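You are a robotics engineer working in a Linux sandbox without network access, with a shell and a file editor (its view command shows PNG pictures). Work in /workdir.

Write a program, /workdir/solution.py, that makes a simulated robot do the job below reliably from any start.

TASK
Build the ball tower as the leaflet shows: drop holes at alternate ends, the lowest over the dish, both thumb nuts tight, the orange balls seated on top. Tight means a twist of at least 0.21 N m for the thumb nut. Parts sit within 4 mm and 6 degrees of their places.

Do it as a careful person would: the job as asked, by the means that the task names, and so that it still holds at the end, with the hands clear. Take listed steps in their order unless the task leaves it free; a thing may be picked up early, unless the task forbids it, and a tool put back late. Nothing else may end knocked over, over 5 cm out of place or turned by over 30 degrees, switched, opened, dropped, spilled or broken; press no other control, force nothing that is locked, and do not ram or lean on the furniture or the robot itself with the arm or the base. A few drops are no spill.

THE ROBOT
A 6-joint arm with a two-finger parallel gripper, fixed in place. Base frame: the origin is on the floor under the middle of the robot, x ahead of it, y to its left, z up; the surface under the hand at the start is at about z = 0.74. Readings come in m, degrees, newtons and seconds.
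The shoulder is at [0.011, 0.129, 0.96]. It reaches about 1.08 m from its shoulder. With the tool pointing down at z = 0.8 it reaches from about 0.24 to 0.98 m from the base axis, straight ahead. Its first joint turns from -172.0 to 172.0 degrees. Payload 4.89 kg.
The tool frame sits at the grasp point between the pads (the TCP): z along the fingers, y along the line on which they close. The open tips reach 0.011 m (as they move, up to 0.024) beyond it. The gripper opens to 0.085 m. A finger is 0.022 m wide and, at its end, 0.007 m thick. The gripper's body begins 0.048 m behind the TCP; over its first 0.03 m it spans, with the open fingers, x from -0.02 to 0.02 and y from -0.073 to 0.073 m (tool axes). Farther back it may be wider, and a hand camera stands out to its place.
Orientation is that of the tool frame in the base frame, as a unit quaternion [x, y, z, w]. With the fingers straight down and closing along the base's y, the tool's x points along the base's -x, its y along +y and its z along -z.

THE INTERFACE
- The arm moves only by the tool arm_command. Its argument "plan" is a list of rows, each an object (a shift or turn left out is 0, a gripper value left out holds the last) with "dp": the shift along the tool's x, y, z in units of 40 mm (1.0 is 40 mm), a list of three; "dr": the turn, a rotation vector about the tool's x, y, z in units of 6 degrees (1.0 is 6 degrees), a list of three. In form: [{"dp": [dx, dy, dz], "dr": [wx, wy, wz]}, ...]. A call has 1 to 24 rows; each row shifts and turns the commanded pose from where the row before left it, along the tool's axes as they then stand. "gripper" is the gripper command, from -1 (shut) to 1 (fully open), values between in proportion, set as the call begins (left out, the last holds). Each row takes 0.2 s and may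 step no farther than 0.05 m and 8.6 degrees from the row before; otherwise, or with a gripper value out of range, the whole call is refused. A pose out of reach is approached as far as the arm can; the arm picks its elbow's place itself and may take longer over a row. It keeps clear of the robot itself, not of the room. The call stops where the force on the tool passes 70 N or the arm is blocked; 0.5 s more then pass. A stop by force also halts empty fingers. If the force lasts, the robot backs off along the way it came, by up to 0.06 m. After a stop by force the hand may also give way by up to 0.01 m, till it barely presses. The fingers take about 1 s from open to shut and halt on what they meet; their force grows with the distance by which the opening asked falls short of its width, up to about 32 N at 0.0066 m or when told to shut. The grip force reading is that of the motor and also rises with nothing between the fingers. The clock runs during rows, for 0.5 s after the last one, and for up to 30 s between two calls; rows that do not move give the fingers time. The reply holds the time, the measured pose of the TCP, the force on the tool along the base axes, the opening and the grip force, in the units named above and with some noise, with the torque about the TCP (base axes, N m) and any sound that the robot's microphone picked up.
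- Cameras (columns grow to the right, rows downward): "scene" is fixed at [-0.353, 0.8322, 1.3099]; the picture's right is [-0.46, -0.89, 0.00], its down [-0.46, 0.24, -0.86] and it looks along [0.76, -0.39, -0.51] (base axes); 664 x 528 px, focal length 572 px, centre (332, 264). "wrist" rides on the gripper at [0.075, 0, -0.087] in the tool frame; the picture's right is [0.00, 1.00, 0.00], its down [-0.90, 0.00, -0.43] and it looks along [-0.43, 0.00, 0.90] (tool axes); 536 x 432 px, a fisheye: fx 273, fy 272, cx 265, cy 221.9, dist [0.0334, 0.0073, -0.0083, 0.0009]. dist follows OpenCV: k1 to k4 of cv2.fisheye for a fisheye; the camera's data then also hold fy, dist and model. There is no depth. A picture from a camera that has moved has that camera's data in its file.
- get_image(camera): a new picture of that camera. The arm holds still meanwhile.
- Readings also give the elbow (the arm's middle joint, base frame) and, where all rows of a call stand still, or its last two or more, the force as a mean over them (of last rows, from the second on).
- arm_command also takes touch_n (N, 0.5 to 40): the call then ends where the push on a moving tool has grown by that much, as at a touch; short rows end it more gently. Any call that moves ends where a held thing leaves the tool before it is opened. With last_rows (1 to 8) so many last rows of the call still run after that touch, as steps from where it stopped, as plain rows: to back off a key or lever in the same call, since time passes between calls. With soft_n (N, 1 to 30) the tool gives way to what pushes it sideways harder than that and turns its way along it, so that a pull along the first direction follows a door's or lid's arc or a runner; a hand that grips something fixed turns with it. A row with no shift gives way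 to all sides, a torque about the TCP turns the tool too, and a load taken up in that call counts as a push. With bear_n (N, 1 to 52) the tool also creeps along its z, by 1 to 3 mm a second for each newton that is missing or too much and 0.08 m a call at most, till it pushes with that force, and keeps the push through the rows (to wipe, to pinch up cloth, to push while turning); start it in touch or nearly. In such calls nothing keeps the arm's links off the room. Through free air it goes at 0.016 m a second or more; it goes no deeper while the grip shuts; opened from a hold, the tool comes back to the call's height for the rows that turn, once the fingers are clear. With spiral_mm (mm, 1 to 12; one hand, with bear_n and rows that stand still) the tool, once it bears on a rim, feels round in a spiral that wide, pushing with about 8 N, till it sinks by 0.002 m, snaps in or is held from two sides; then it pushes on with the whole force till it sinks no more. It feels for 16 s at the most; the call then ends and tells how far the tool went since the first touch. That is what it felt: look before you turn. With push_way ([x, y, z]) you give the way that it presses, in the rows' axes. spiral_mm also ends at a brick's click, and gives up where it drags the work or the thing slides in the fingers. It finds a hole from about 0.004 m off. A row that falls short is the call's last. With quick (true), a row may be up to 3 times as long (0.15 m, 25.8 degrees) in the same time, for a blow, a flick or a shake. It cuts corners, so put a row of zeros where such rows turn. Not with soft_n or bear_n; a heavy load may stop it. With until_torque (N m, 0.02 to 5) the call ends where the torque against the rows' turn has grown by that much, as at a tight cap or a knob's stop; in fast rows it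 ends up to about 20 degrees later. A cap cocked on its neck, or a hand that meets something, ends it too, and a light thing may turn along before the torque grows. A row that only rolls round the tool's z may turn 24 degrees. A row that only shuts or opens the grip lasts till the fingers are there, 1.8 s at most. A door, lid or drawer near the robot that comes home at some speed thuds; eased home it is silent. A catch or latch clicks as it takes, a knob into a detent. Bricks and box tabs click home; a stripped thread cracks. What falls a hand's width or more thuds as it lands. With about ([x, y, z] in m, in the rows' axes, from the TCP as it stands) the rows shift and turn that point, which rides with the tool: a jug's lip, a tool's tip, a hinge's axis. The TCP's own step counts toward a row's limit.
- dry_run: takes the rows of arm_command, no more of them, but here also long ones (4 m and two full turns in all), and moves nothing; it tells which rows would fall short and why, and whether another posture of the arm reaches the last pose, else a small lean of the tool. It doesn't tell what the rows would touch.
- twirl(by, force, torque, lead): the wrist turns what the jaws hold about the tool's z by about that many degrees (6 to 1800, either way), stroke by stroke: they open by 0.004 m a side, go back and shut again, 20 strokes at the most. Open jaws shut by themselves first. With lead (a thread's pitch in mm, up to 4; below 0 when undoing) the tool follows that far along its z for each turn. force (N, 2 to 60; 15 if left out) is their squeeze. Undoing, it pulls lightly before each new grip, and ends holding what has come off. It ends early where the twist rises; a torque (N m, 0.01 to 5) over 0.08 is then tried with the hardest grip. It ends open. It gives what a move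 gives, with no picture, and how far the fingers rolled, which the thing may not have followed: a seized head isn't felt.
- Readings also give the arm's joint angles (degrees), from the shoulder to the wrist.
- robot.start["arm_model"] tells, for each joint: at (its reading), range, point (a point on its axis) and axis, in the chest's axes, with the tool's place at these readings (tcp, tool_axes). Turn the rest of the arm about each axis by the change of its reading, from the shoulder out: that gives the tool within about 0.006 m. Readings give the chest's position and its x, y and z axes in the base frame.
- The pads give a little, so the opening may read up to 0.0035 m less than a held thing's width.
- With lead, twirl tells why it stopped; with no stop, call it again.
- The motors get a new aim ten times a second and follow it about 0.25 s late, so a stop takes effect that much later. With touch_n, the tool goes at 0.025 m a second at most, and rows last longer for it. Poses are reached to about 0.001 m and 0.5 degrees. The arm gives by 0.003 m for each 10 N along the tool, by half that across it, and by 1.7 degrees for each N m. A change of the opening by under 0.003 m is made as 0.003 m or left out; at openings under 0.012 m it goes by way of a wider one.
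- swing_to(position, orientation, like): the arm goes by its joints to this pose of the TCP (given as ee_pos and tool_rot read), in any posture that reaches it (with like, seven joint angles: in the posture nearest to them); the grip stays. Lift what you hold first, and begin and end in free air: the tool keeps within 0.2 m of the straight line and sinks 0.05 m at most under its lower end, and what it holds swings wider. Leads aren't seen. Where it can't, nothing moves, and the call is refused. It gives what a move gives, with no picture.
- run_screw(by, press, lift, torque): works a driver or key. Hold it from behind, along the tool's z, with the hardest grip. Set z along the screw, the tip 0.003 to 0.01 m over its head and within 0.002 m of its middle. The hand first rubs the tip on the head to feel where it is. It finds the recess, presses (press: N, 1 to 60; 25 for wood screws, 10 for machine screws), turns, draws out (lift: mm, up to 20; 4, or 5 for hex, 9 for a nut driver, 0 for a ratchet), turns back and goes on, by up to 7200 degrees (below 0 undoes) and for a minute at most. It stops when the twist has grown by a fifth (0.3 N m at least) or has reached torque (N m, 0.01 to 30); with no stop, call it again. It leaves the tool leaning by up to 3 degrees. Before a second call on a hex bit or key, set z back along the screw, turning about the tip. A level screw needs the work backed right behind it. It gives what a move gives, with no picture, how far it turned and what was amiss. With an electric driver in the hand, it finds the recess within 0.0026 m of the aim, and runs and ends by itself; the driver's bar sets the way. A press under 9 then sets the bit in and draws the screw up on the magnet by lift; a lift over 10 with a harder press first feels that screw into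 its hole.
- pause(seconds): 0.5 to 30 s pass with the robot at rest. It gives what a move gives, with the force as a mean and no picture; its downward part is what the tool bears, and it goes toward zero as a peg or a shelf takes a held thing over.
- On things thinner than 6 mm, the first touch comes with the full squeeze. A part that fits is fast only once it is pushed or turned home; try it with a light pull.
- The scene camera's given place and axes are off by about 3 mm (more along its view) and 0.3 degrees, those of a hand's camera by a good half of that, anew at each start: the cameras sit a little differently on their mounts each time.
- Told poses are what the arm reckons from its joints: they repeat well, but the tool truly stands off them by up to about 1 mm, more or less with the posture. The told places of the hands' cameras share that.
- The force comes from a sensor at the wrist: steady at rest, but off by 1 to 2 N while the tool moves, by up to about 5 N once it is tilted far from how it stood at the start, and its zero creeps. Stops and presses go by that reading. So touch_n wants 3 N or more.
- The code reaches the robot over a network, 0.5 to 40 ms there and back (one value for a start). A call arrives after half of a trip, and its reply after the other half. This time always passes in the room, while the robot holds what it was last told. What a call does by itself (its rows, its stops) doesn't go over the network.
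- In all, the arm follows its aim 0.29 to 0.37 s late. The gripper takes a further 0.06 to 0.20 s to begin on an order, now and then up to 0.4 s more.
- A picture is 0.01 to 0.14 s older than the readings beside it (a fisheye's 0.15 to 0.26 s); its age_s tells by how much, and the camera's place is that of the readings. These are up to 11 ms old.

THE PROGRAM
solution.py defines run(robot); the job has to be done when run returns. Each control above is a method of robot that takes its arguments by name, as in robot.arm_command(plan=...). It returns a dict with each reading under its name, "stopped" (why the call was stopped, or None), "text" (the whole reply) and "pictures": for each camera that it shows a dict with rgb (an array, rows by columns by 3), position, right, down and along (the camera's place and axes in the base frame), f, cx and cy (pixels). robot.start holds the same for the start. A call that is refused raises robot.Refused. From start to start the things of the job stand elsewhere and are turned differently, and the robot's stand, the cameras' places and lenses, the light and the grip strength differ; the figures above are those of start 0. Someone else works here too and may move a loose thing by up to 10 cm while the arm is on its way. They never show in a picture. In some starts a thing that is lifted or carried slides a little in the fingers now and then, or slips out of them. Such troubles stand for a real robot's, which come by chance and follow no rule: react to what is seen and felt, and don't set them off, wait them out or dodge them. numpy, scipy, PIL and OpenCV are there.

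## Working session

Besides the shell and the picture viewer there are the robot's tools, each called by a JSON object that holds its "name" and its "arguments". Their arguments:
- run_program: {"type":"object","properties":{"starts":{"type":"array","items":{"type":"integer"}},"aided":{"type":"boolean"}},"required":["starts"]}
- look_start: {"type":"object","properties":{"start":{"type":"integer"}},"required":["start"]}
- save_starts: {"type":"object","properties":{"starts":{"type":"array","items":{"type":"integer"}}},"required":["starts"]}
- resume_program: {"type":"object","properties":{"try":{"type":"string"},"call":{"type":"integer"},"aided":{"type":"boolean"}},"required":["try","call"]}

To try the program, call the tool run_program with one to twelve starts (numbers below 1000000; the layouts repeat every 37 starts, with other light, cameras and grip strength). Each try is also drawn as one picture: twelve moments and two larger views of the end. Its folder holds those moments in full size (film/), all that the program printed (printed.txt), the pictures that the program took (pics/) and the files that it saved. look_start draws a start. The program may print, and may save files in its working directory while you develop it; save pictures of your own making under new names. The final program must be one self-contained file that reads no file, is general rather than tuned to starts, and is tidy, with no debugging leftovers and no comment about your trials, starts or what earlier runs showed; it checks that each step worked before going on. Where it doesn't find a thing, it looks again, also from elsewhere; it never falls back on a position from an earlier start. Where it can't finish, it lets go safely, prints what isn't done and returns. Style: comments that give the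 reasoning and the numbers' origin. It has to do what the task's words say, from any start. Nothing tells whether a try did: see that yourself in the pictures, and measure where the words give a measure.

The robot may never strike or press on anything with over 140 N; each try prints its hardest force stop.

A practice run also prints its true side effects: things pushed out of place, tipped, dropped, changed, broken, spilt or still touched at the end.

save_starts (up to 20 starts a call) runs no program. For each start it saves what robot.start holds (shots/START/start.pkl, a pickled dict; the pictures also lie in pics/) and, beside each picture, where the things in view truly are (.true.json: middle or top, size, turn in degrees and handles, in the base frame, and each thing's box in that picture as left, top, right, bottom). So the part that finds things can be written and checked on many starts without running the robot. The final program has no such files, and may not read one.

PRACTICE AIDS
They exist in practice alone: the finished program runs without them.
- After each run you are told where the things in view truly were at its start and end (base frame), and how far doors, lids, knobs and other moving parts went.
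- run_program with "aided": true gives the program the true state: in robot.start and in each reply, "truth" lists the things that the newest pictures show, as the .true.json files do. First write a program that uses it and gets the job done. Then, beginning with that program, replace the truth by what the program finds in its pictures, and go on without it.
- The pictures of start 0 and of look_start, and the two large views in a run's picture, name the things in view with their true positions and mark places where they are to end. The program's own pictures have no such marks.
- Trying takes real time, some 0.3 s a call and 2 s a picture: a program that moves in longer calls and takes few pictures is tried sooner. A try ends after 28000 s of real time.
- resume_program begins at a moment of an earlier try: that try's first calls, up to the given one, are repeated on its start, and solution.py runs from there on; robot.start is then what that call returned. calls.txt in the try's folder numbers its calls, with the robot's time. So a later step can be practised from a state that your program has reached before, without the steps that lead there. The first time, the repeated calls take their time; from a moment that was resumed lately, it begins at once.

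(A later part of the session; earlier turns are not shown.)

```bash
cd /workdir; cat src/d_find.py
```

```text
# --------------------------------------------------------------------------------------
# Finding things in a set of pictures
# --------------------------------------------------------------------------------------

def floor_under(points, supports):
    """The height that a thing over these points rests at: the table's, or the top of a flat support."""
    floor = np.full(points.shape[:-1], TABLE)
    for support in supports:
        over = np.all(np.abs((points - support.origin) @ support.frame)[..., :2] < np.array(BOXES[support.kind][:2]) / 2, -1)
        floor = np.maximum(floor, over * (support.origin[2] + support.height))
    return floor


class TopView:
    """Pictures blended into a map of what is at one height over table and supports: colours, and edges' directions."""

    def __init__(self, views, height, cell=0.0015, supports=()):
        self.height, self.cell, self.supports = height, cell, supports
        # Each picture serves for a square about the place that it is aimed at.
        aims = np.array([view.eye + (view.eye[2] - height) * view.axes[:, 2] * [0.7, 0.7, 0] for view in views])
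        spans = np.array([[min(0.36, 1.5 * (view.eye[2] - height))] for view in views])
        self.corner = np.min(aims - spans, 0)[:2]
        size = self.index(np.max(aims + spans, 0)) + 2
        self.colour, self.edges = np.zeros((*size, 3), np.float32), np.zeros(size, np.complex64)
        self.weight = np.full(size, 1e-9, np.float32)
        for view, first, last in zip(views, self.index(aims - spans), self.index(aims + spans)):
            window = np.s_[first[0]:last[0], first[1]:last[1]]
            points = self.place(np.moveaxis(np.mgrid[window], 0, -1))
            pixels = view.project(points)
            colour = view.colours(pixels)
            # Steep sights count most: they show the least of the things' sides.
            slant = np.sum((points - view.eye)[..., :2] ** 2, -1) / (view.eye[2] - height) ** 2
            weight = cv2.blur(cv2.erode(np.float32(view.shows(pixels)), np.ones((13, 13))), (9, 9))
            weight *= np.exp(-slant / 0.15 - 4 * view.glare[view.index(pixels)])
            level = np.log(cv2.GaussianBlur(colour, (0, 0), 0.7) + 20)
            # Squaring the gradient makes an edge the same whichever side is the brighter.
            square = np.mean((np.gradient(level, axis=0) + 1j * np.gradient(level, axis=1)) ** 2, 2)
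            steep = np.sqrt(np.abs(square)) + 1e-9
            self.edges[window] += weight * square / steep ** 2 * np.clip((steep - 0.012) / 0.035, 0, 1)
            self.colour[window] += weight[..., None] * colour
            self.weight[window] += weight
        self.edges /= self.weight
        self.colour /= self.weight[..., None]

    def index(self, points):
        return np.int32((points[..., :2] - self.corner) / self.cell + 0.5)

    def place(self, index):
        points = np.insert(self.corner + index * self.cell, 2, self.height, axis=-1)
        points[..., 2] += floor_under(points, self.supports) - TABLE
        return points

    def search(self, pieces, yaws, count):
        """The best places (point, yaw, score) for a shape whose pieces all have to lie on edges."""
        reach = max(np.hypot(rows[:, 0], rows[:, 1]).max() for rows in pieces)
        shrink = 3 if reach > 0.05 else 1
        field = ndimage.gaussian_filter(self.edges, 0.6 * shrink)[::shrink, ::shrink]
        (height, width), cell = field.shape, self.cell * shrink
        margin = int(reach / cell) + 2
        real, imaginary = np.pad(field.real, margin), np.pad(field.imag, margin)
        best, best_yaw = np.zeros(field.shape, np.float32), np.zeros(field.shape)
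        for yaw in yaws:
            score, spin = 1.0, turn([0, 0, yaw]).T
            for rows in pieces:
                total = np.zeros(field.shape, np.float32)
                for (i, j, _), (x, y, _) in zip(np.int32(rows[:, :3] @ spin / cell + margin + 0.5), rows[:, 3:6] @ spin):
                    window = np.s_[i:i + height, j:j + width]
                    total += cv2.addWeighted(real[window], y * y - x * x, imaginary[window], -2 * x * y, 0)
                score = score * np.maximum(total / len(rows), 0.02)
            best_yaw[score > best] = yaw
            best = np.maximum(best, score)
        best **= 1 / len(pieces)
        peaks = np.argwhere((best == ndimage.maximum_filter(best, 9)) & (best > 0.1))
        peaks = peaks[np.argsort(-best[tuple(peaks.T)])[:count]]
        return [(self.place(peak * shrink), best_yaw[tuple(peak)], best[tuple(peak)]) for peak in peaks]

    def table_colour(self):
        """Most of what is plain and right under the camera is table."""
        return np.median(self.colour[(self.weight > 0.3 * self.weight.max()) & (np.abs(self.edges) < 0.05)], 0)


def box_pieces(size):
    x, y = size[0] / 2, size[1] / 2
    return [segment([-x, y, 0], [x, y, 0], 14), segment([-x, -y, 0], [x, -y, 0], 14),
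            np.vstack([segment([end, -y, 0], [end, y, 0], 4) for end in (-x, x)])]


def ring_pieces(radius):
    return [arc(0 * UP, radius, 8, EDGE, middle, 120) for middle in (0, 120, 240)]


def steepest(views, point, count=3):
    """The views that show a point best: from nearly above, and without glare."""
    showing = [view for view in views if view.shows(view.project(point))]
    return sorted(showing, key=lambda view: 0.3 * view.glare[view.index(view.project(point))] - unit(view.eye - point)[2])[:count]


def colours_at(part, places, views):
    pixels = [view.project(part.at(places)) for view in views]
    return [colour for view, own in zip(views, pixels) for colour in view.colours(own[None])[0][view.shows(own)]]


def tint(part, places, views, white):
    """Hue (degrees), saturation and brightness, against the table's, of places on a part."""
    colour = np.median(colours_at(part, places, views) or [white], 0) / white
    return cv2.cvtColor(np.float32(colour)[None, None], cv2.COLOR_RGB2HSV)[0, 0]


def spot(x, z, radius):
    return arc([x, 0, z], radius, 12)[:, :3]


def fit_streak(part, views):
    """Fits a lying spacer. It mirrors the grey table, so it shows only by the gleam along its back."""
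    groups = [segment([x, 0, 0], [x + 0.008, 0, 0], 4) for x in (-0.012, -0.004, 0.004)]
    groups += [segment([-0.012, y, 0], [0.012, y, 0], 4) for y in (-0.009, 0.009)]
    groups += [segment([x, -0.003, 0], [x, 0.003, 0], 4) for x in (-0.015, 0.015)]
    groups += [arc(0 * UP, 0.023, 4, EDGE, middle, 60) for middle in range(0, 360, 60)]
    places = np.vstack(groups)
    centre, yaw = part.centre, bearing(part.frame[:, 2])
    for step, turn_step in ((0.002, 6), (0.0007, 2)):
        poses = np.array(list(itertools.product(range(-3, 4), repeat=3))) * [step, step, turn_step] + [*centre[:2], yaw]
        points = (np.insert(poses[:, :2], 2, centre[2] + 0.007, axis=1)[:, None]
                  + places[:, :1] * heading(poses[:, 2:]) + places[:, 1:2] * heading(poses[:, 2:] + 90))
        # In the blue channel the wooden tray, too, is darker than the gleam.
        level = np.log(np.stack([view.colours(view.project(points))[..., 2] for view in views]) + 10)
        level = level.reshape(len(views), len(poses), -1, 4).mean(-1)
        contrast = level[..., :3].min(-1) - level[..., 3:].max(-1)
        best = np.argmax((contrast + 2 * (level[..., :3].mean(-1) - level[..., 3:7].mean(-1))).mean(0))
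        centre[:2], yaw = poses[best, :2], poses[best, 2]
    result = resting("spacer", centre, yaw, 90, part.floor)
    result.match = np.mean(np.clip(contrast[:, best] / 0.25, -1, 1))
    return result


def refit(part, views):
    """The part as these views show it, if it lies within a few pixels of where it was thought to."""
    if part.rolled:
        return fit_streak(part, views)
    return fit(part, views, reaches=(16, 12, 8, 6, 4, 2.5) if part.kind == "leaflet" else (8, 5, 3, 2, 1.5, 1.5))


def fit_propped(part, views):
    """Fits a part that may have come to lie partly on others. That is less likely, so it counts for less."""
    if part.kind in BOXES:
        lifts = [(0.015, 0, 0), (0.009, 0, 4), (0.009, 0, -4), (0.019, 0, 9), (0.019, 0, -9), (0.009, 18, 0), (0.009, -18, 0)]
    else:
        lifts = [(0.008, 0, 0)] + [(0.006, *20 * heading(way)[:2]) for way in range(0, 360, 90)]
    axes = turn([0, 0, part.yaw]).T
    freedom = block_diag(np.diag([0.02, 0.02, 0.006]), np.diag([6.0, 6.0, 10.0]) @ axes)
    best = max((fit(part.moved(np.append(rise * UP, np.array([roll, pitch, 0]) @ axes)), views, freedom, (8, 5, 3, 2, 1.5, 1.5))
                for rise, roll, pitch in lifts), key=lambda part: part.match)
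    best.match = (best.match - 0.1) * (best.floor > TABLE - 0.004)
    return best


def best_first(parts):
    return sorted(parts, key=lambda part: -part.match)


def looks_right(part, views, white):
    """Whether the colours, too, are those of this kind. Names a ramp after its hue."""
    if part.kind == "ramp":
        hue, saturation, _ = tint(part, spot(0.093, part.height / 2, 0.004), views, white)
        part.name = min(RAMPS, key=lambda name: abs(wrap(hue - RAMPS[name])))
        return saturation > 0.12
    if part.kind == "ball":
        hue, saturation, _ = tint(part, spot(0, part.height / 2, 0.004), views, white)
        return 10 < hue < 42 and saturation > 0.15 + tint(part, spot(0, 0, 0.016), views, white)[1]
    if part.kind == "leaflet":
        # Its print tells it from the wall behind the table.
        colours = colours_at(part, arc([0, 0.12, 0], 0.1, 100)[:, :3] @ turn([LEAFLET_SLOPE, 0, 0]).T, views)
        return part.match > 0.62 and len(colours) > 30 and np.mean(np.abs(np.diff(colours, axis=0)) / white) > 0.035
    if part.rolled:
        return tint(part, segment(0 * UP, part.height * UP, 12)[:, :3], views, white)[1] < 0.25
    if part.kind == "nut" and part.lying:
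        hue, saturation, _ = tint(part, spot(0, part.band[2], 0.01), views, white)
        return 25 < hue < 75 and saturation > 0.2
    if part.kind in ("spacer", "nut"):
        bore, face = (tint(part, spot(0, part.height, radius), views, white) for radius in (0.001, 0.0068))
        return bore[2] < 0.75 * face[2] and (part.kind == "nut" or face[1] < 0.25)
    if part.kind in ("dish", "funnel"):
        return tint(part, spot(0, part.height, 0.02), views, white)[1] < 0.25
    # Pale wood burns out to white in strong light, so it goes by its outline alone.
    return part.match > 0.55 or part.lying


def guesses(kind, tilt, low, high, count):
    """Rough poses for a kind at this tilt, from the top views at the low things' level and at the high ones'.
    Each is a list of the poses that look alike from above."""
    if kind == "leaflet":
        foot = [segment([x, 0, 0], [x + 0.14, 0, 0], 8) for x in (-0.21, -0.07, 0.07)]
        return [[Part(kind, [*point[:2], TABLE] + along * heading(yaw), turn([0, 0, yaw + 180 * (heading(yaw + 90) @ point < 0)]))
                 for along in (0, 0.022, -0.022)] for point, yaw, _ in low.search(foot, np.arange(0, 180, 2), 14)]
    if kind == "spacer" and tilt:
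        return [[resting(kind, point, yaw, 90)] for point, yaw, _ in low.search(box_pieces((0.023, 0.009)), np.arange(0, 180, 15), 120)]
    model = resting(kind, 0 * UP, 0, tilt, 0)
    width, thickness, _ = model.band
    across, tall = np.abs(model.frame[1:, 1:]) @ [width, thickness] if kind in BOXES else (width, thickness)
    top = high if model.waist[2] + tall / 2 > 0.02 else low
    if kind in BOXES:
        # A groove or a shadow may have been taken for a side, so the guess is also tried a little beside.
        return [[resting(kind, point + aside * heading(yaw + 90), yaw + flip, tilt) for flip in (0, 180) for aside in (0, 0.007, -0.007)]
                for point, yaw, _ in top.search(box_pieces((BOXES[kind][0], across)), np.arange(0, 180, 3), count + 6)]
    if tilt % 180:
        rows = placed(model.outline((UP - model.origin) @ model.frame), model.origin, model.frame)
        pieces, yaws = [third[::3] for third in np.array_split(rows[np.argsort(bearing(rows.T))], 3)], np.arange(0, 360, 20)
    else:
        pieces, yaws = ring_pieces(width / 2) + (ring_pieces(0.0044) if kind in ("spacer", "nut") else []), [0]
    places = top.search(pieces, yaws, 2 * count + 14)
    if kind == "spacer":
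        # On a tray that glares, only the bore shows from above.
        places += top.search(ring_pieces(0.0044), yaws, 60)
    return [[resting(kind, point, yaw, tilt)] for point, yaw, _ in places]


def find(wanted, views, known, agreeing=3, supports=(), fallen=False):
    """Finds up to so many things of each kind, apart from the known ones, best first.

    A find has to match in that many views at once, which rules out the leaflet's drawings.
    Round things are looked for on the table, on the parts' tray and on the supports.
    Fallen things may lie in any way; such finds are less sure, and want a closer look.
    """
    low, high = (TopView(views, TABLE + height, supports=supports) for height in (0.012, 0.025))
    white, found = low.table_colour(), []

    def taken(part):
        return any(other.solid().distance(part.centre) < 0.004 or part.kind == "ramp" and other.name == part.name
                   for other in known + found if other.kind != "board")

    def set_down(part):
        if part.kind in ROUND:
            trays = [other for other in known + found if other.kind == "board"]
            rise = floor_under(part.centre, [*supports, *trays]) - TABLE
            # A ball lies in one of the tray's holes.
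            part.origin[2] += rise - 0.0022 * (part.kind == "ball" and rise > 0)
        return part

    def seen_in(part):
        return steepest(views, part.centre, 6 if part.kind == "leaflet" else agreeing)

    for kind in sorted(wanted, key=["leaflet", "base", "board", "ramp", "bar", "funnel", "dish", "nut", "ball", "spacer"].index):
        missing = wanted[kind]
        # A lying spacer's match is of another sort, so the standing ones are taken first.
        for tilts in [(0,), (90,)] if kind == "spacer" else [TILTS[kind] if fallen else (0,)]:
            places = [list(map(set_down, poses)) for tilt in tilts if missing for poses in guesses(kind, tilt, low, high, missing)]
            fitted = best_first(best_first(refit(pose, seen_in(pose)) for pose in poses)[0]
                                for poses in places if seen_in(poses[0]) and not taken(poses[0]))
            if fallen and kind in BOXES:
                fitted = best_first(fitted + [fit_propped(part, seen_in(part)) for part in fitted[:4] if part.match < 0.65])
            for part in fitted:
                if missing and part.match > (0.35 if fallen else 0.52) and looks_right(part, seen_in(part), white) and not taken(part):
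                    found.append(part)
                    missing -= 1
    return found


def identify(guess, views):
    """Tries all the ways in which a fallen part may lie on close-ups of it, and gives the best."""
    floor = TABLE if guess.kind in BOXES else guess.floor
    poses = [resting(guess.kind, guess.waist, guess.yaw + yaw, tilt, floor, guess.name) for tilt in TILTS[guess.kind]
             for yaw in ((0, 180) if guess.kind in BOXES else range(0, 360, 45) if tilt % 180 else (0,))]
    fitted = best_first(fit(pose, views, reaches=(14, 10, 7, 4, 2.5, 1.5, 1.5)) for pose in [guess] + poses)
    return best_first(fitted + [fit_propped(part, views) for part in fitted[:4] if part.kind != "ball"])[0]
```

```bash
cd /workdir; cat src/e_bench.py
```

```text
# --------------------------------------------------------------------------------------
# What lies where, and how the hand can get at it
# --------------------------------------------------------------------------------------

class Bench:
    """The base with what is built on it, the loose things, and a map of the other clutter."""

    def __init__(self, kin):
        self.kin, self.base, self.things = kin, None, []
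        self.map = self.room_map = self.table_spots = None
        self.failed_grips = []

    def note_clutter(self, views):
        """Whatever is not plain grey table and not a known thing counts as clutter."""
        self.map = top = TopView(views, TABLE + 0.008, 0.002)
        _, saturation, value = cv2.split(cv2.cvtColor(top.colour / top.table_colour(), cv2.COLOR_RGB2HSV))
        blocked = ndimage.binary_opening((np.abs(top.edges) > 0.7) | (saturation > 0.14) | (value > 1.5) | (value < 0.3))
        cells = np.argwhere(blocked)
        # Thin marks a little way from a known thing are its shadow's edge.
        reach = np.where(ndimage.binary_opening(blocked, iterations=3)[blocked], 0.014, 0.035)
        for part in [self.base] + self.things:
            blocked[tuple(cells[part.solid().distance(top.place(cells)) < reach].T)] = False
        self.room_map = ndimage.distance_transform_edt(np.pad(~blocked[1:-1, 1:-1], 1)) * top.cell
        # Between the places where the kit lies there is sure to be table.
        ends = [part.at(x * (part.kind in BOXES), 0, 0) for part in [self.base] + self.things for x in (-0.09, 0.09)]
        inside = np.zeros(blocked.shape, np.uint8)
        cv2.fillConvexPoly(inside, cv2.convexHull(top.index(np.array(ends))[:, ::-1].copy()), 1)
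        self.table_spots = top.place(7 * np.argwhere(inside[::7, ::7])) * [1, 1, 0] + TABLE * UP

    def room(self, points):
        """Distance over the table from these points to the nearest clutter."""
        index = np.clip(self.map.index(points), 0, np.array(self.room_map.shape) - 1)
        return self.room_map[index[..., 0], index[..., 1]]

    def solids(self, but=None):
        return [part.solid() for part in self.things if part is not but] + (self.base.solids() if self.base else [])

    def margin(self, points, solids):
        """Distance over the table from these points to anything at all."""
        low = points * [1, 1, 0] + (TABLE + 0.005) * UP
        return np.minimum.reduce([self.room(points)] + [solid.distance(low) for solid in solids])

    def free_spots(self, part, tilt=0.0):
        """Copies of a part that rest on bare table, no two alike; first those that are roomy, handy and near the part."""
        long = part.kind in BOXES
        yaws = np.arange(0, 180, 15) if long else np.zeros(1)
        along = np.linspace(-0.11, 0.11, 9)[:, None, None] * heading(yaws) * long
        margins = self.margin(self.table_spots[:, None, None] + along, self.solids(but=part)).min(1)
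        # One that is put down on an edge needs room to tip over.
        margins -= part.band[0] / 2 + 0.012 * bool(tilt)
        radii = np.hypot(*(self.table_spots - self.kin.origin).T[:2])
        by_tower, way = (np.hypot(*(self.table_spots - other.centre).T[:2]) for other in (self.base, part))
        costs = np.maximum(0, np.abs(radii - 0.6) - 0.12) + np.maximum(0, 0.25 - by_tower) + 0.6 * way
        costs = costs[:, None] / 0.1 + np.maximum(0, 0.03 - margins) / 0.008
        costs[margins < 0.008] = np.inf
        while np.isfinite(costs.min()):
            i, j = np.unravel_index(np.argmin(costs), costs.shape)
            near = np.linalg.norm(self.table_spots - self.table_spots[i], axis=1) < 0.04
            costs[np.ix_(near, np.abs(wrap(2 * (yaws - yaws[j]))) < 50)] = np.inf
            for flip in (0, 180)[:1 + long]:
                yield resting(part.kind, self.table_spots[i], yaws[j] + flip, tilt, name=part.name)

    def trouble(self, points, frames, gap, rise, solids):
        """For each hand pose, how tight it is to come down to it by rise: 0 is roomy, inf impossible."""
        balls = hand_balls(gap)
        centres = points[:, None] + np.einsum("nij,mj->nmi", frames, balls[:, :3])
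        # The clutter is up to about 30 mm high.
        gaps = np.maximum(self.room(centres), centres[..., 2] - TABLE - 0.03) - balls[:, 3]
        # Where a finger tip would meet the table first, the part is let go that much above it.
        drop = np.maximum(0, TABLE - np.min(centres[..., 2] - balls[:, 3], 1))
        cost, ups = np.where(drop < 0.003, 0.0, np.inf), way_up(frames)
        for height in np.linspace(0, rise, 4):
            alive = np.flatnonzero(np.isfinite(cost))
            q = self.kin.joints(points[alive] + height * ups[alive], frames[alive])
            reached = ~np.isnan(q[:, 0])
            cost[alive[~reached]] = np.inf
            alive, q = alive[reached], q[reached]
            hand, arm = clearance(self.kin, q, balls, solids)
            tight = 4 * np.maximum(0, 1 - hand / 0.008) ** 2 + 8 * np.maximum(0, 1 - arm / 0.025) ** 2
            # Stay off the last joint's stops and the stretched elbow, to leave room for corrections.
            tight += np.abs(q[:, 5]) / 400 + np.maximum(0, np.abs(q[:, 5]) - 150) / 15 + np.maximum(0, 22 - q[:, 2]) / 7
            cost[alive] = np.where((hand > 0.001) & (arm > 0.003), np.maximum(cost[alive], tight), np.inf)
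        return cost + np.clip(1 - gaps.min(1) / 0.008, 0, 2) + drop / 0.001

    def best_pose(self, held, targets, gap, rise, but=None):
        """The target that is the least trouble to put the held part at, and that trouble."""
        costs = self.trouble(*hand_poses(held, targets), gap, rise, self.solids(but))
        return targets[np.argmin(costs)], costs.min()


class Grip:
    """A way to hold a part: the hand's pose, its opening on the way down, and the width held."""

    def __init__(self, part, spot, frame, width, bite, opening, cost=0.0):
        self.part, self.frame, self.width, self.opening, self.cost = part, frame, width, opening, cost
        # The finger tips reach 5 mm past the spot, but their lowest corner, open or shut,
        # stays bite above what the part rests on.
        corners = np.array([(x, y * (gap / 2 + 0.007), tip_reach(gap))
                            for x in (-0.011, 0.011) for y in (-1, 1) for gap in (width, opening)])
        self.point = spot - (tip_reach(width) - 0.005) * frame[:, 2]
        too_deep = max(0, part.floor + bite - self.point[2] - np.min(corners @ frame[2]))
        # Leaning pads reach lowest with a corner, so that is brought toward the spot of a lying part.
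        slope, up = frame[2, 0], way_up(frame)
        aside = slope * min(0.011, too_deep / max(slope ** 2, 1e-9)) * part.lying
        self.point += aside * frame[:, 0] + (too_deep - aside * slope) / up[2] * up
        self.held = part.in_tool(self.point, frame)
        self.spot = (spot - part.origin) @ part.frame

    def is_like(self, other):
        return np.hypot(*(self.point - other.point)[:2]) < 0.012 and abs(self.frame[:, 1] @ other.frame[:, 1]) > 0.85


# How far above a part's underside the finger tips stay. On a spacer that clears the tray's
# pegs; on funnel and ball it clears the top bar once they are seated.
BITE = {"spacer": 0.012, "nut": 0.002, "dish": 0.003, "funnel": 0.013, "ball": 0.0045, "ramp": 0.002, "bar": 0.012,
        "base": 0.004}


def firm_grips(part):
    """Grips with the pads flat on the part's sides, so that it stays just as it lay."""
    if part.lying:
        return []
    leans = [0] if part.kind == "nut" else [0, 6, -6, 12, -12, 18, -18, 24, -24, 32, -32, 40, -40, 48, -48]
    if part.kind in ROUND:
        width = 2 * ROUND[part.kind][0]
        ways = [(azimuth, 0.0) for azimuth in range(0, 360, 15)]
    else:
        # Long parts are carried by their middle. The base is only dragged, so an end will do.
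        offsets = (0, 0.11, -0.11) if part.kind == "base" else (-0.02, -0.035, -0.05, 0, 0.02, 0.035)
        width = BOXES[part.kind][1]
        ways = [(part.yaw + flip, sign * offset) for flip, sign in ((0, 1), (180, -1)) for offset in offsets]
    # The deeper a spacer sits in the fingers, the farther it may slide in them.
    bites = [BITE[part.kind]] + [0.003] * int(part.kind == "spacer" and part.floor < TABLE + 0.002)
    return [Grip(part, part.at(offset, 0, 0), hand_frame(azimuth, lean), width, bite, min(width + play, OPEN),
                 abs(lean) / 12 + min(abs(offset) / 0.03, 2) + (play < 0.01) + bite / 0.01)
            for azimuth, offset in ways for lean in leans for play in (0.016, 0.007) for bite in bites]


def round_grips(part, tilt):
    """Grips across the band of a round part that is to be put down at this tilt. To stand it up, the hand
    leans by half the change toward the end that is to be the top, and then as far the other way."""
    axis, change = part.frame[:, 2], abs(part.tilt - tilt)
    ends = [part] + [resting("spacer", part.centre, bearing(-axis), 90, part.floor)] * part.rolled
    azimuths = range(0, 360, 15) if abs(axis[2]) > 0.996 else (bearing(axis), bearing(-axis))
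    width, bite = part.band[0], 0.0015 if part.lying else BITE[part.kind]
    # A spacer is taken nearer its top. The camera is in the way of leaning far to its side.
    grips = [Grip(end, end.at(0, 0, (end.band[2] + 0.003 * part.rolled) * part.lying), hand_frame(azimuth, lean), width, bite,
                  width + play, abs(abs(lean + change / 13) - change / 2) / 15 + (play < 0.01))
             for end in ends for azimuth in azimuths for play in (0.016, 0.007)
             for lean in (-65, -58, -52, -45, -38, -30, -20, -10, 0, 10, 20, 26, 32, 38, 45, 52)]
    # One that has rolled up against something can still be taken by its ends.
    return grips + [Grip(part, part.centre + offset * part.frame[:, 1], hand_frame(bearing(axis) + flip, lean), part.height, bite,
                         part.height + 0.012, 2 + abs(offset) / 0.005 + abs(lean) / 20) for flip in (90, -90) if part.rolled
                    for lean in (0, 20, -20, 40, -40) for offset in (0, 0.005, -0.005, 0.009, -0.009)]


def long_grips(part, leans, offsets):
    """Grips across a long part however it lies, with the hand tipped sideways if need be."""
    width, thickness, height = part.band
    grips = []
    for flip, lean, side in itertools.product((0, 180), leans, range(-48, 49, 3)):
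        frame = hand_frame(part.yaw + flip, lean, side)
        up, near = way_up(frame), np.sign(way_up(frame) @ part.frame[:, 1])
        across, upward = np.abs([frame[:, 1], up] @ part.frame)[:, 1:]

        def pinch(places, middle, size, axis=0, bite=0.001, play=0.006, sink=0.008):
            """Adds grips at these places along the part, on a piece of its cross-section, along one of that piece's axes."""
            span, corner = across @ size, (upward[1 - axis] * size[1 - axis] - upward[axis] * size[axis]) / 2
            # More askew than the piece's diagonal and 9 degrees for friction, the pads may roll it out.
            rolls = bearing([across[axis], across[1 - axis]]) > bearing([size[axis], size[1 - axis]]) + 9
            for x in places if across[axis] > 0.65 else ():
                grip = Grip(part, part.at(x, *middle) - sink * up, frame, min(span, size[axis]), bite, span + play)
                # How far the tips get past the lower of the two upper corners.
                past = corner - (grip.point + tip_reach(span) * frame[:, 2] - part.at(x, *middle)) @ up + 0.008 * abs(frame[2, 0])
                grip.cost = abs(lean) / 20 + abs(side) / 6 + abs(x) / 0.04 + max(0, 0.006 - past) / 0.001 + 10 * (1 - across[axis] + rolls)
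                grips.extend([grip] * int(past > 0.002))

        pinch(offsets, (0, height), (width, thickness))
        if across[1] > 0.9:
            # One on its side is taken by its upper edge, so that the lower finger clears the table when it is tipped over.
            pinch(offsets, (near * (width / 2 - 0.008), height), (0.016, thickness), axis=1, bite=0.018)
        # Where the upper finger cannot get past, it goes into the ramp's channel or the bar's big hole, and the two take the wall.
        elif part.kind == "ramp" and not part.lying and abs(side) > 6 and abs(lean) < 20:
            pinch((0, 0.03, 0.05), (near * 0.01375, 0.011), (0.0065, 0.008))
        elif part.kind == "bar" and not part.lying and abs(side) > 6 and abs(lean) < 35:
            # A leaning finger only fits into the hole with a corner.
            pinch((FUNNEL_X,), (near * 0.016, height), (0.004, thickness), play=0.015, sink=0.008 - 0.0004 * abs(lean))
    return grips


def loose_grips(part, tilt):
    """Grips that are only good for putting a part down elsewhere, at this tilt."""
    if part.kind in ROUND:
        return round_grips(part, tilt)
    return long_grips(part, range(-50, 51, 10), (0, 0.03, -0.03, 0.06, -0.06, 0.09, -0.09))


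def end_grips(part):
    """Grips on a long part's end, with the fingers pointing in along it."""
    return [grip for grip in long_grips(part, (-58, -52, -45, -38, 38, 45, 52), (0.09, -0.09))
            if grip.spot[0] * (grip.frame[:, 2] @ part.frame[:, 0]) < 0]


def swing(held, spot):
    """Hand poses that bring a long part, held by one end and standing steeply on the other, down to a spot.
    On the way the hand comes upright, and the part turns between the pads."""
    pads = np.array([0, 0, 0.017])
    end = np.sign((pads - held.origin) @ held.frame[:, 0])
    foot, axis = spot.at(-end * BOXES[spot.kind][0] / 2, 0, 0), -end * spot.frame[:, 1]
    point, frame = hand_pose(held, spot.moved(np.append(0 * UP, 75 * axis), foot))
    t = np.linspace(0, 1, 36)[:, None]
    frames = frame @ turn(t * turn_between(frame, hand_frame(bearing(np.cross(frame[:, 1], -UP)))))
    # It ends 12 mm short of the table; the rest goes by touch.
    return foot + turn(-72 * t * axis) @ (point + frame @ pads - foot) - frames @ pads, frames


def hand_poses(held, targets):
    """Where the hand has to be for the held part to be at each target."""
    frames = np.array([target.frame @ held.frame.T for target in targets])
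    return np.array([target.origin for target in targets]) - frames @ held.origin, frames


def hand_pose(held, target):
    return [table[0] for table in hand_poses(held, [target])]


def turned_ways(target):
    """A round part is as well placed however it is turned about the upright."""
    if target.kind not in ROUND:
        return [target]
    return [target.moved(np.array([0, 0, 0, 0, 0, yaw])) for yaw in range(0, 360, 15)]


def choose_grip(bench, part, grips, place_cost):
    """The least troublesome grip, counting what place_cost makes of it; None if none will do."""
    costs = np.array([grip.cost + 3.0 * sum(grip.is_like(other) for other in bench.failed_grips) for grip in grips])
    for opening in {grip.opening for grip in grips}:
        some = [i for i, grip in enumerate(grips) if grip.opening == opening]
        costs[some] += bench.trouble(np.array([grips[i].point for i in some]), np.array([grips[i].frame for i in some]),
                                     opening, HOVER, bench.solids(but=part))
    best, least = None, np.inf
    for i in np.argsort(costs)[:250]:
        if costs[i] < least:
            total = costs[i] + place_cost(grips[i].held, grips[i].opening)
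            if total < least:
                best, least = grips[i], total
    return best
```

```bash
cd /workdir; cat src/f_work.py
```

```text
# --------------------------------------------------------------------------------------
# Looking, travelling, picking up and putting down
# --------------------------------------------------------------------------------------

class Worker:
    """The arm, its camera and what is known of the bench."""

    def __init__(self, robot):
        self.robot, self.arm = robot, Arm(robot)
        self.kin, self.bench = self.arm.kin, Bench(self.arm.kin)
        self.mount = Mount(robot.start["pictures"]["wrist"], self.arm.p, self.arm.frame)
        self.held = self.grip = None        # the part in the fingers, in the tool's frame, and how

    def look(self):
        picture = self.robot.get_image(camera="wrist")["pictures"]["wrist"]
        return View(picture, self.arm.p, self.arm.gap, self.mount)

    def bulk(self, gap):
        """Balls that cover the hand and what it holds."""
        balls = list(hand_balls(gap))
        if self.held and self.held.kind in ROUND:
            radius, height = ROUND[self.held.kind]
            balls.append([*self.held.centre, np.hypot(radius, height / 2)])
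        elif self.held:
            balls += [[*self.held.at(x, 0, self.held.height / 2), 0.021] for x in np.linspace(-0.108, 0.108, 11)]
        return np.array(balls)

    def check_hold(self):
        """The pads give by up to 3.5 mm; fingers that are closer than that hold nothing."""
        if self.held and self.arm.gap < max(self.grip.width - 0.0045, self.grip.width / 2):
            name, self.held = self.held.name, None
            say(self, 'LOST at', self.arm.p, end=' ')
            raise Mishap("the %s is not in the fingers" % name)

    def move(self, point, frame=None, **options):
        """In a straight line. False if it ended at a touch."""
        arrived = self.arm.line(point, frame, **options)
        if self.held and not arrived:
            self.arm.wait(2)
        self.check_hold()
        return arrived

    def follow(self, path, **options):
        if not self.arm.through(path, **options):
            why = self.arm.stopped
            self.arm.wait(2)
            self.check_hold()
            raise Mishap("the arm was " + why)

    def carry_low(self, point, frame):
        """Carries the held part just above the things on the table, to a pose or to a roomy place near it.

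        Should it slip out there, it lands gently and the right way up.
        """
        arm, bench = self.arm, self.bench
        balls, solids, ends = self.bulk(arm.gap), bench.solids(), np.array([arm.q, self.kin.joints(point, frame)[0]])
        middle, length = frame @ self.held.centre, frame @ self.held.frame[:, 0] * (self.held.kind in BOXES)
        spots = np.vstack([bench.table_spots - middle, arm.p]) * [1, 1, 0] + arm.p[2] * UP
        under = spots + middle + np.linspace(-0.11, 0.11, 5)[:, None, None] * length
        costs = (np.linalg.norm((spots - point)[:, :2], axis=1) + 0.2 * np.linalg.norm(spots - arm.p, axis=1)
                 + 2 * np.maximum(0, 0.04 - bench.margin(under, solids).min(0))
                 + 3 * np.maximum(0, 0.08 - bench.margin(under, [bench.base.solid()]).min(0)))
        goals = [point] * int(point[2] < TRAVEL - 0.15)
        while len(goals) < 25 and costs.min() < costs[-1] - 0.02:
            goals.append(spots[np.argmin(costs)])
            costs[:-1][np.linalg.norm(spots[:-1] - goals[-1], axis=1) < 0.035] = np.inf
        for goal in goals:
            for path in level_paths(self.kin, arm.p, arm.frame, goal, frame):
                # The clutter's height is not known for sure, so the way does not lead over it.
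                points, frames = self.kin.pose(path)
                centres = points[:, None] + np.einsum("nij,mj->nmi", frames, balls[:, :3])
                room = np.min(bench.room(centres) - balls[:, 3] + np.maximum(0, centres[..., 2] - TABLE - 0.1), 1)
                if (room.min() >= min(0, room[0]) and is_clear(self.kin, path, balls, solids, ends)
                        and route(self.kin, path[-1], ends[1], balls, solids)):
                    say(self, 'low', round(1000 * np.linalg.norm(goal - arm.p)), round(1000 * np.hypot(*(goal - point)[:2])), end=' ')
                    return self.follow(path, step=0.021 if self.held.kind == "ball" else 0.042)

    def travel(self, point, frame, gap=None, still=3):
        """To a pose by a clear way. False if there is none."""
        arm, goal = self.arm, self.kin.joints(point, frame)[0]
        if np.isnan(goal[0]):
            return False
        if self.held and arm.p[2] < TRAVEL - 0.15:
            self.carry_low(point, frame)
        stops = route(self.kin, arm.q, goal, self.bulk(max(gap or 0, arm.gap)), self.bench.solids())
        if stops is None:
            return False
        for q in stops:
            if q is goal or np.abs(q - goal).max() > 1 and np.abs(q - arm.q).max() > 1:
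                self.follow(joint_line(arm.q, q), still=still * (q is goal), gap=gap)
        self.check_hold()
        return True

    def go(self, point, frame, **options):
        if not self.travel(point, frame, **options):
            raise Mishap("there is no clear way to %s" % np.round(point, 2))

    def view_from(self, point, frame):
        """A list with the picture from this pose, or an empty one if the hand cannot get there."""
        q = self.kin.joints(point, frame)
        roomy = np.min(clearance(self.kin, q, self.bulk(OPEN), self.bench.solids())) > 0.012
        if not (roomy and self.travel(point, frame, gap=None if self.held else OPEN)):
            return []
        view = self.look()
        return [view.without(self.held.carried(view.tcp, view.frame).solid()) if self.held else view]

    def view_over(self, radius, azimuth):
        return self.view_from(self.kin.at(radius, azimuth, TRAVEL), hand_frame(azimuth + 180))

    def sweep(self, rings):
        """Pictures from above, on arcs round the robot that face where the scene camera is aimed."""
        scene = self.robot.start["pictures"]["scene"]
        middle = self.kin.polar(scene["position"] + scene["along"] * (0.85 - scene["position"][2]) / scene["along"][2])[1]
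        return [view for radius, azimuths in rings for azimuth in middle + np.array(azimuths)
                for view in self.view_over(radius, azimuth)]

    def views_about(self, part, distances, tips=(0,)):
        """Pictures of a part from its four sides, each from the first of these distances that will do.
        To get near a part that is far off, the hand is tipped to point outward."""
        outward, views = self.kin.polar(part.centre)[1], []
        for azimuth in sorted(part.yaw + np.arange(4) * 90, key=lambda azimuth: wrap(azimuth - 180 - outward)):
            frames = [turn(-tip * heading(outward + 90)) @ hand_frame(azimuth) for tip in tips]
            tries = (self.view_from(part.centre - frame @ [0.02, 0, distance], frame) for distance in distances for frame in frames)
            views += next(filter(None, tries), [])
        return views

    def views_of_base(self):
        return self.views_about(self.bench.base, (0.274, 0.3))

    def views_round(self, point):
        """Three pictures of the table about a point."""
        radius, azimuth = self.kin.polar(point)
        radius = np.clip(radius, 0.42, 0.8)
        places = [(radius, azimuth - 4 / radius), (radius - 0.1, azimuth), (radius, azimuth + 4 / radius)]
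        return [view for place in places for view in self.view_over(*place)]

    def survey(self):
        """Finds the kit, and on the way how the camera really sits on the hand."""
        bench = self.bench
        self.move([*self.arm.p[:2], TRAVEL])
        views = []
        for rings in SWEEPS:
            views += self.sweep(rings)
            # Till the mount is known, two views do not agree, so each thing is fitted in one.
            large = find({"leaflet": 2, "base": 1, "board": 1, "ramp": 4, "bar": 1}, views, [], agreeing=1)
            if {"base", "leaflet"} <= {part.kind for part in large}:
                break
        if not any(part.kind == "base" for part in large):
            raise Failed("the tower's base is nowhere to be seen")
        bench.base = Tower(next(part for part in large if part.kind == "base"))
        bench.things = [part for part in large if part.kind != "base"]
        rolled = self.views_of_base()
        calibrate([(part, steepest(views, part.centre, 4) + steepest(rolled, part.centre, 4))
                   for part in large if part.kind != "leaflet"], self.mount)
        views += rolled
        bench.base = fit(bench.base, steepest(views, bench.base.centre, 4))
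        bench.things = find({**KIT, "base": 0, "leaflet": 2, "board": 1}, views, [bench.base])
        bench.note_clutter(views)

    def find_base(self):
        """Looks for the base where it was, else about that place, else all over the bench. Gives the pictures."""
        bench = self.bench
        views = self.views_of_base()
        for look_further in (lambda: [], lambda: self.views_round(bench.base.origin), lambda: self.sweep(SWEEPS[0])):
            views += look_further()
            for guess in [bench.base] + (find({"base": 1}, views, []) if views else []):
                tower = copy.copy(bench.base)
                tower.origin, tower.frame = guess.origin, guess.frame
                seen_in = steepest(views, tower.centre, 4)
                tower = fit(tower, seen_in) if seen_in else None
                if tower and tower.match > 0.5:
                    bench.base = tower
                    return views
        raise Failed("the tower's base is nowhere to be seen")

    def inspect(self, guess):
        """The fallen part that this is taken for, as it shows from close by; None if it is no such part."""
        views = self.views_about(guess, (0.08, 0.13, 0.2, 0.3)[guess.kind in BOXES:], (0, 15, 30, 45))
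        if not views:
            return None
        part = identify(guess, views)
        if guess.kind == "spacer" and part.match < 0.5:
            part = fit_streak(guess, views) if guess.rolled else None
        say(self, 'inspect', guess.name, guess.centre * 1000, round(guess.tilt), guess.match, len(views), '->', part and (part.centre * 1000, round(part.tilt), round(part.match, 2)))
        return part if part and part.match > (0.2 if part.rolled else 0.42) else None

    def review(self, views):
        """Forgets the parts that these pictures show to be gone, and looks for all that are missing."""
        bench, base = self.bench, self.bench.base
        past_tower = [view.without(base.stack_solid()) for view in views]
        for part in list(bench.things):
            seen_in = [view for view in steepest(past_tower, part.centre) if unit(view.eye - part.centre)[2] > 0.85]
            if part.kind in KIT and len(seen_in) == 3 and refit(part, seen_in).match < 0.35:
                say(self, 'gone', part.name, refit(part, seen_in).match)
                bench.things.remove(part)
        # What is not on the table may have fallen onto the base or onto another part.
        for on_top, kind in itertools.product((False, True), KIT if views else ()):
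            known = bench.things + base.parts() + [base]
            missing = KIT[kind] - sum(part.kind == kind for part in known)
            if missing > 0 and (kind in ROUND or not on_top):
                supports = [part for part in known if on_top and part.kind in KIT and part.kind in BOXES and not part.lying]
                finds = find({kind: missing + 2}, views if on_top else past_tower, known, supports=supports, fallen=True)
                # One on a rod is not loose, and what lies amid the clutter is most likely part of that.
                finds = [part for part in finds if min(rod.distance(part.centre) for rod in base.solids()[:2]) > 0]
                finds.sort(key=lambda part: bench.room(part.centre) < 0.006)
                say(self, 'missing', kind, missing, [(p.centre * 1000, round(p.tilt), round(p.match, 2), round(bench.room(p.centre) * 1000)) for p in finds])
                bench.things += itertools.islice(filter(None, map(self.inspect, finds)), missing)

    def loose(self, name):
        """The loose parts of this name; if none is known, the bench is searched."""
        for rings in [None] + SWEEPS:
            if rings:
                self.review(self.sweep(rings))
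            parts = [part for part in self.bench.things if part.name == name]
            if parts:
                return parts
        raise Failed("no %s is to be seen" % name)

    def fit_held(self, view, just_taken=False):
        """Measures how the part sits in the fingers now: it may have slid down, or swung about the pads."""
        rest = self.held.carried(view.tcp, view.frame)
        pads, closing, up = view.tcp + 0.015 * view.frame[:, 2], view.frame[:, 1], way_up(view.frame)
        axes = np.array([np.cross(closing, up), closing, up])

        def fitted(guess, across, down):
            return fit(guess, [view], block_diag([[across], [0.001], [down]] * axes, [[1.0], [3.0], [0.5]] * axes), pivot=pads)

        # One picture does not tell how far off a small part is. Just taken, it may sit a little beside
        # where it was thought to; any more than that, and any later change, is a slide.
        small = rest.kind in ROUND
        best = fitted(rest, 0.002, 0.0001)
        if not (small and just_taken and best.match > 0.6 and np.linalg.norm(best.centre - rest.centre) < 0.0018):
            best = fitted(rest, *((0.0001, 0.004) if small else (0.005, 0.0015)))
        if best.match < 0.6:
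            # A part that was gripped askew may also have turned square to the pads.
            face = rest.frame[:, 2 if small else 1 + np.argmin(np.abs(closing @ rest.frame)[1:])]
            skew = np.degrees(np.arcsin(face @ closing)) * unit(np.cross(closing, face))
            squares = (0, 1) if 3 < np.linalg.norm(skew) < 45 else (0,)
            for square, sink, swung in itertools.product(squares, (0, 0.004, 0.008, 0.013, -0.006, -0.013), (0, 6, -6, 13, -13, 21, -21)):
                guess = rest.moved(np.append(-sink * up, swung * closing + square * skew), pads)
                other = fitted(guess, 0.0005 if small else 0.005, 0.003)
                best = other if other.match > best.match + 0.08 else best
        say(self, 'held', best.match, (best.centre - rest.centre) @ view.frame * 1000, turn_between(rest.frame, best.frame) @ self.held.frame.T, end=' ')
        self.held = best.in_tool(view.tcp, view.frame)
        return best

    def take(self, part, grip):
        """Picks a part up and lifts it clear of the table."""
        arm, up = self.arm, way_up(grip.frame)
        self.go(grip.point + HOVER * up, grip.frame, gap=grip.opening)
        views = [self.look()]
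        seen = refit(grip.part, views)
        if part.rolled and seen.match < 0.5:
            # Seen aslant, a lying spacer has no gleam, only a faint outline.
            seen = fit(grip.part, views)
        self.bench.things.remove(part)
        say(self, 'take', part.name, round(part.tilt), np.degrees(np.arcsin(grip.frame[2, :2])).round(), seen.match, (seen.centre - part.centre)[:2] * 1000, end=' ')
        if seen.match < (0.2 if part.rolled else 0.3 if part.lying else 0.4):
            raise Mishap("the %s is not where it was" % part.name)
        point, frame = hand_pose(grip.held, seen)
        self.bench.failed_grips.append(grip)
        if not self.move(point, frame, step=0.005, touch_n=7) and arm.p[2] > point[2] + 0.002:
            raise Mishap("the fingers came down on something beside the %s" % part.name)
        # Asked for 10 mm less than the width, the fingers press with their full force.
        arm.wait(4, gap=max(0, grip.width - 0.01))
        self.grip, self.held = grip, seen.in_tool(arm.p, arm.frame)
        self.held.origin[1] -= self.held.at(grip.spot)[1]
        say(self, 'gap', arm.gap * 1000, arm.reply['grasp_force'], end=' ')
        self.move(point + HOVER * np.append(up[:2], 1), step=0.012, still=3)
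        self.bench.failed_grips.pop()
        self.fit_held(self.look(), just_taken=True)

    def let_go(self, rise):
        self.held = None
        self.arm.wait(4, gap=self.grip.opening)
        self.move(self.arm.p + rise * way_up(self.arm.frame), step=0.015, still=3)

    def touch_down(self, point, frame):
        """Brings the held part down on the table, which it should meet with the hand at this pose."""
        arm, bench = self.arm, self.bench
        self.go(point + HOVER * way_up(frame), frame)
        self.move(point + 0.015 * UP, frame, step=0.008, touch_n=7)
        self.move(point - 0.006 * UP, frame, step=0.004, touch_n=4)
        say(self, 'put', (arm.p[2] - point[2]) * 1000)
        if arm.p[2] > point[2] + 0.009:
            bench.table_spots = bench.table_spots[np.hypot(*(bench.table_spots - point).T[:2]) > 0.06]
            raise Mishap("something is in the way of putting the %s down" % self.held.name)

    def put_down(self, spots):
        """Puts the held part on the table, at one of these spots."""
        spot, _ = self.bench.best_pose(self.held, spots, self.grip.opening, HOVER)
        self.touch_down(*hand_pose(self.held, spot))
        self.let_go(HOVER)
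        if spot.lying:
            self.review(self.views_round(spot.centre))
        else:
            self.bench.things.append(spot)

    def turn_over(self, part, spots):
        """Turns a long part that lies on its back end over end, onto one of these spots. False if there is no room."""
        arm, bench = self.arm, self.bench

        def troubles(held, gap):
            ways = [swing(held, spot) for spot in spots]
            return [bench.trouble(points[::7], frames[::7], gap, HOVER, bench.solids(but=part)).max() for points, frames in ways]

        grip = choose_grip(bench, part, end_grips(part), lambda held, gap: min(troubles(held, gap), default=np.inf))
        if grip:
            self.take(part, grip)
            spot = spots[np.argmin(troubles(self.held, grip.opening))]
            points, frames = swing(self.held, spot)
            self.touch_down(points[0], frames[0])
            arm.follow(points[1:] + np.linspace(1, 0, len(points) - 1)[:, None] * (arm.p - points[0]), frames[1:])
            say(self, 'swung', arm.stopped, arm.force, arm.gap * 1000, end=' ')
            self.move(arm.p - 0.035 * UP, step=0.004, touch_n=7)
            say(self, (arm.p[2] - points[-1, 2]) * 1000)
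            self.let_go(HOVER)
            self.review(self.views_round(spot.centre))
        return grip is not None

    def bring_near(self, parts, grip_for):
        """Stands one of these parts on a spot where grip_for finds a grip for it.

        Where the hand cannot turn a lying one that far, or it is too hemmed in, it is first put down halfway:
        a round part on its side, a long one on an edge from which it tips flat. The bar would not stay
        on its legs that way, so it is tipped onto its back.
        """
        bench = self.bench
        for halfway, part in itertools.product((False, True), parts):
            on_back = part.kind in BOXES and abs(part.tilt) > 135
            tilts = (180,) if on_back else {"ramp": (45, -45), "bar": (135, -135)}.get(part.kind, (90,)) * part.lying
            tilts = tilts if halfway else (0,)
            usable = (spot for tilt in tilts for spot in itertools.islice(bench.free_spots(part, tilt), 8 if halfway else 40)
                      if halfway or grip_for(spot))
            spots = [way for spot in itertools.islice(usable, 4 if part.kind in ROUND else 16) for way in turned_ways(spot)]
            if on_back and not halfway:
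                if self.turn_over(part, spots):
                    return
            elif spots:
                grip = choose_grip(bench, part, loose_grips(part, spots[0].tilt),
                                   lambda held, gap: bench.best_pose(held, spots, gap, HOVER, but=part)[1])
                if grip:
                    self.take(part, grip)
                    self.put_down(spots)
                    return
        raise Failed("the %s lies where the hand cannot get at it" % parts[0].name)
```

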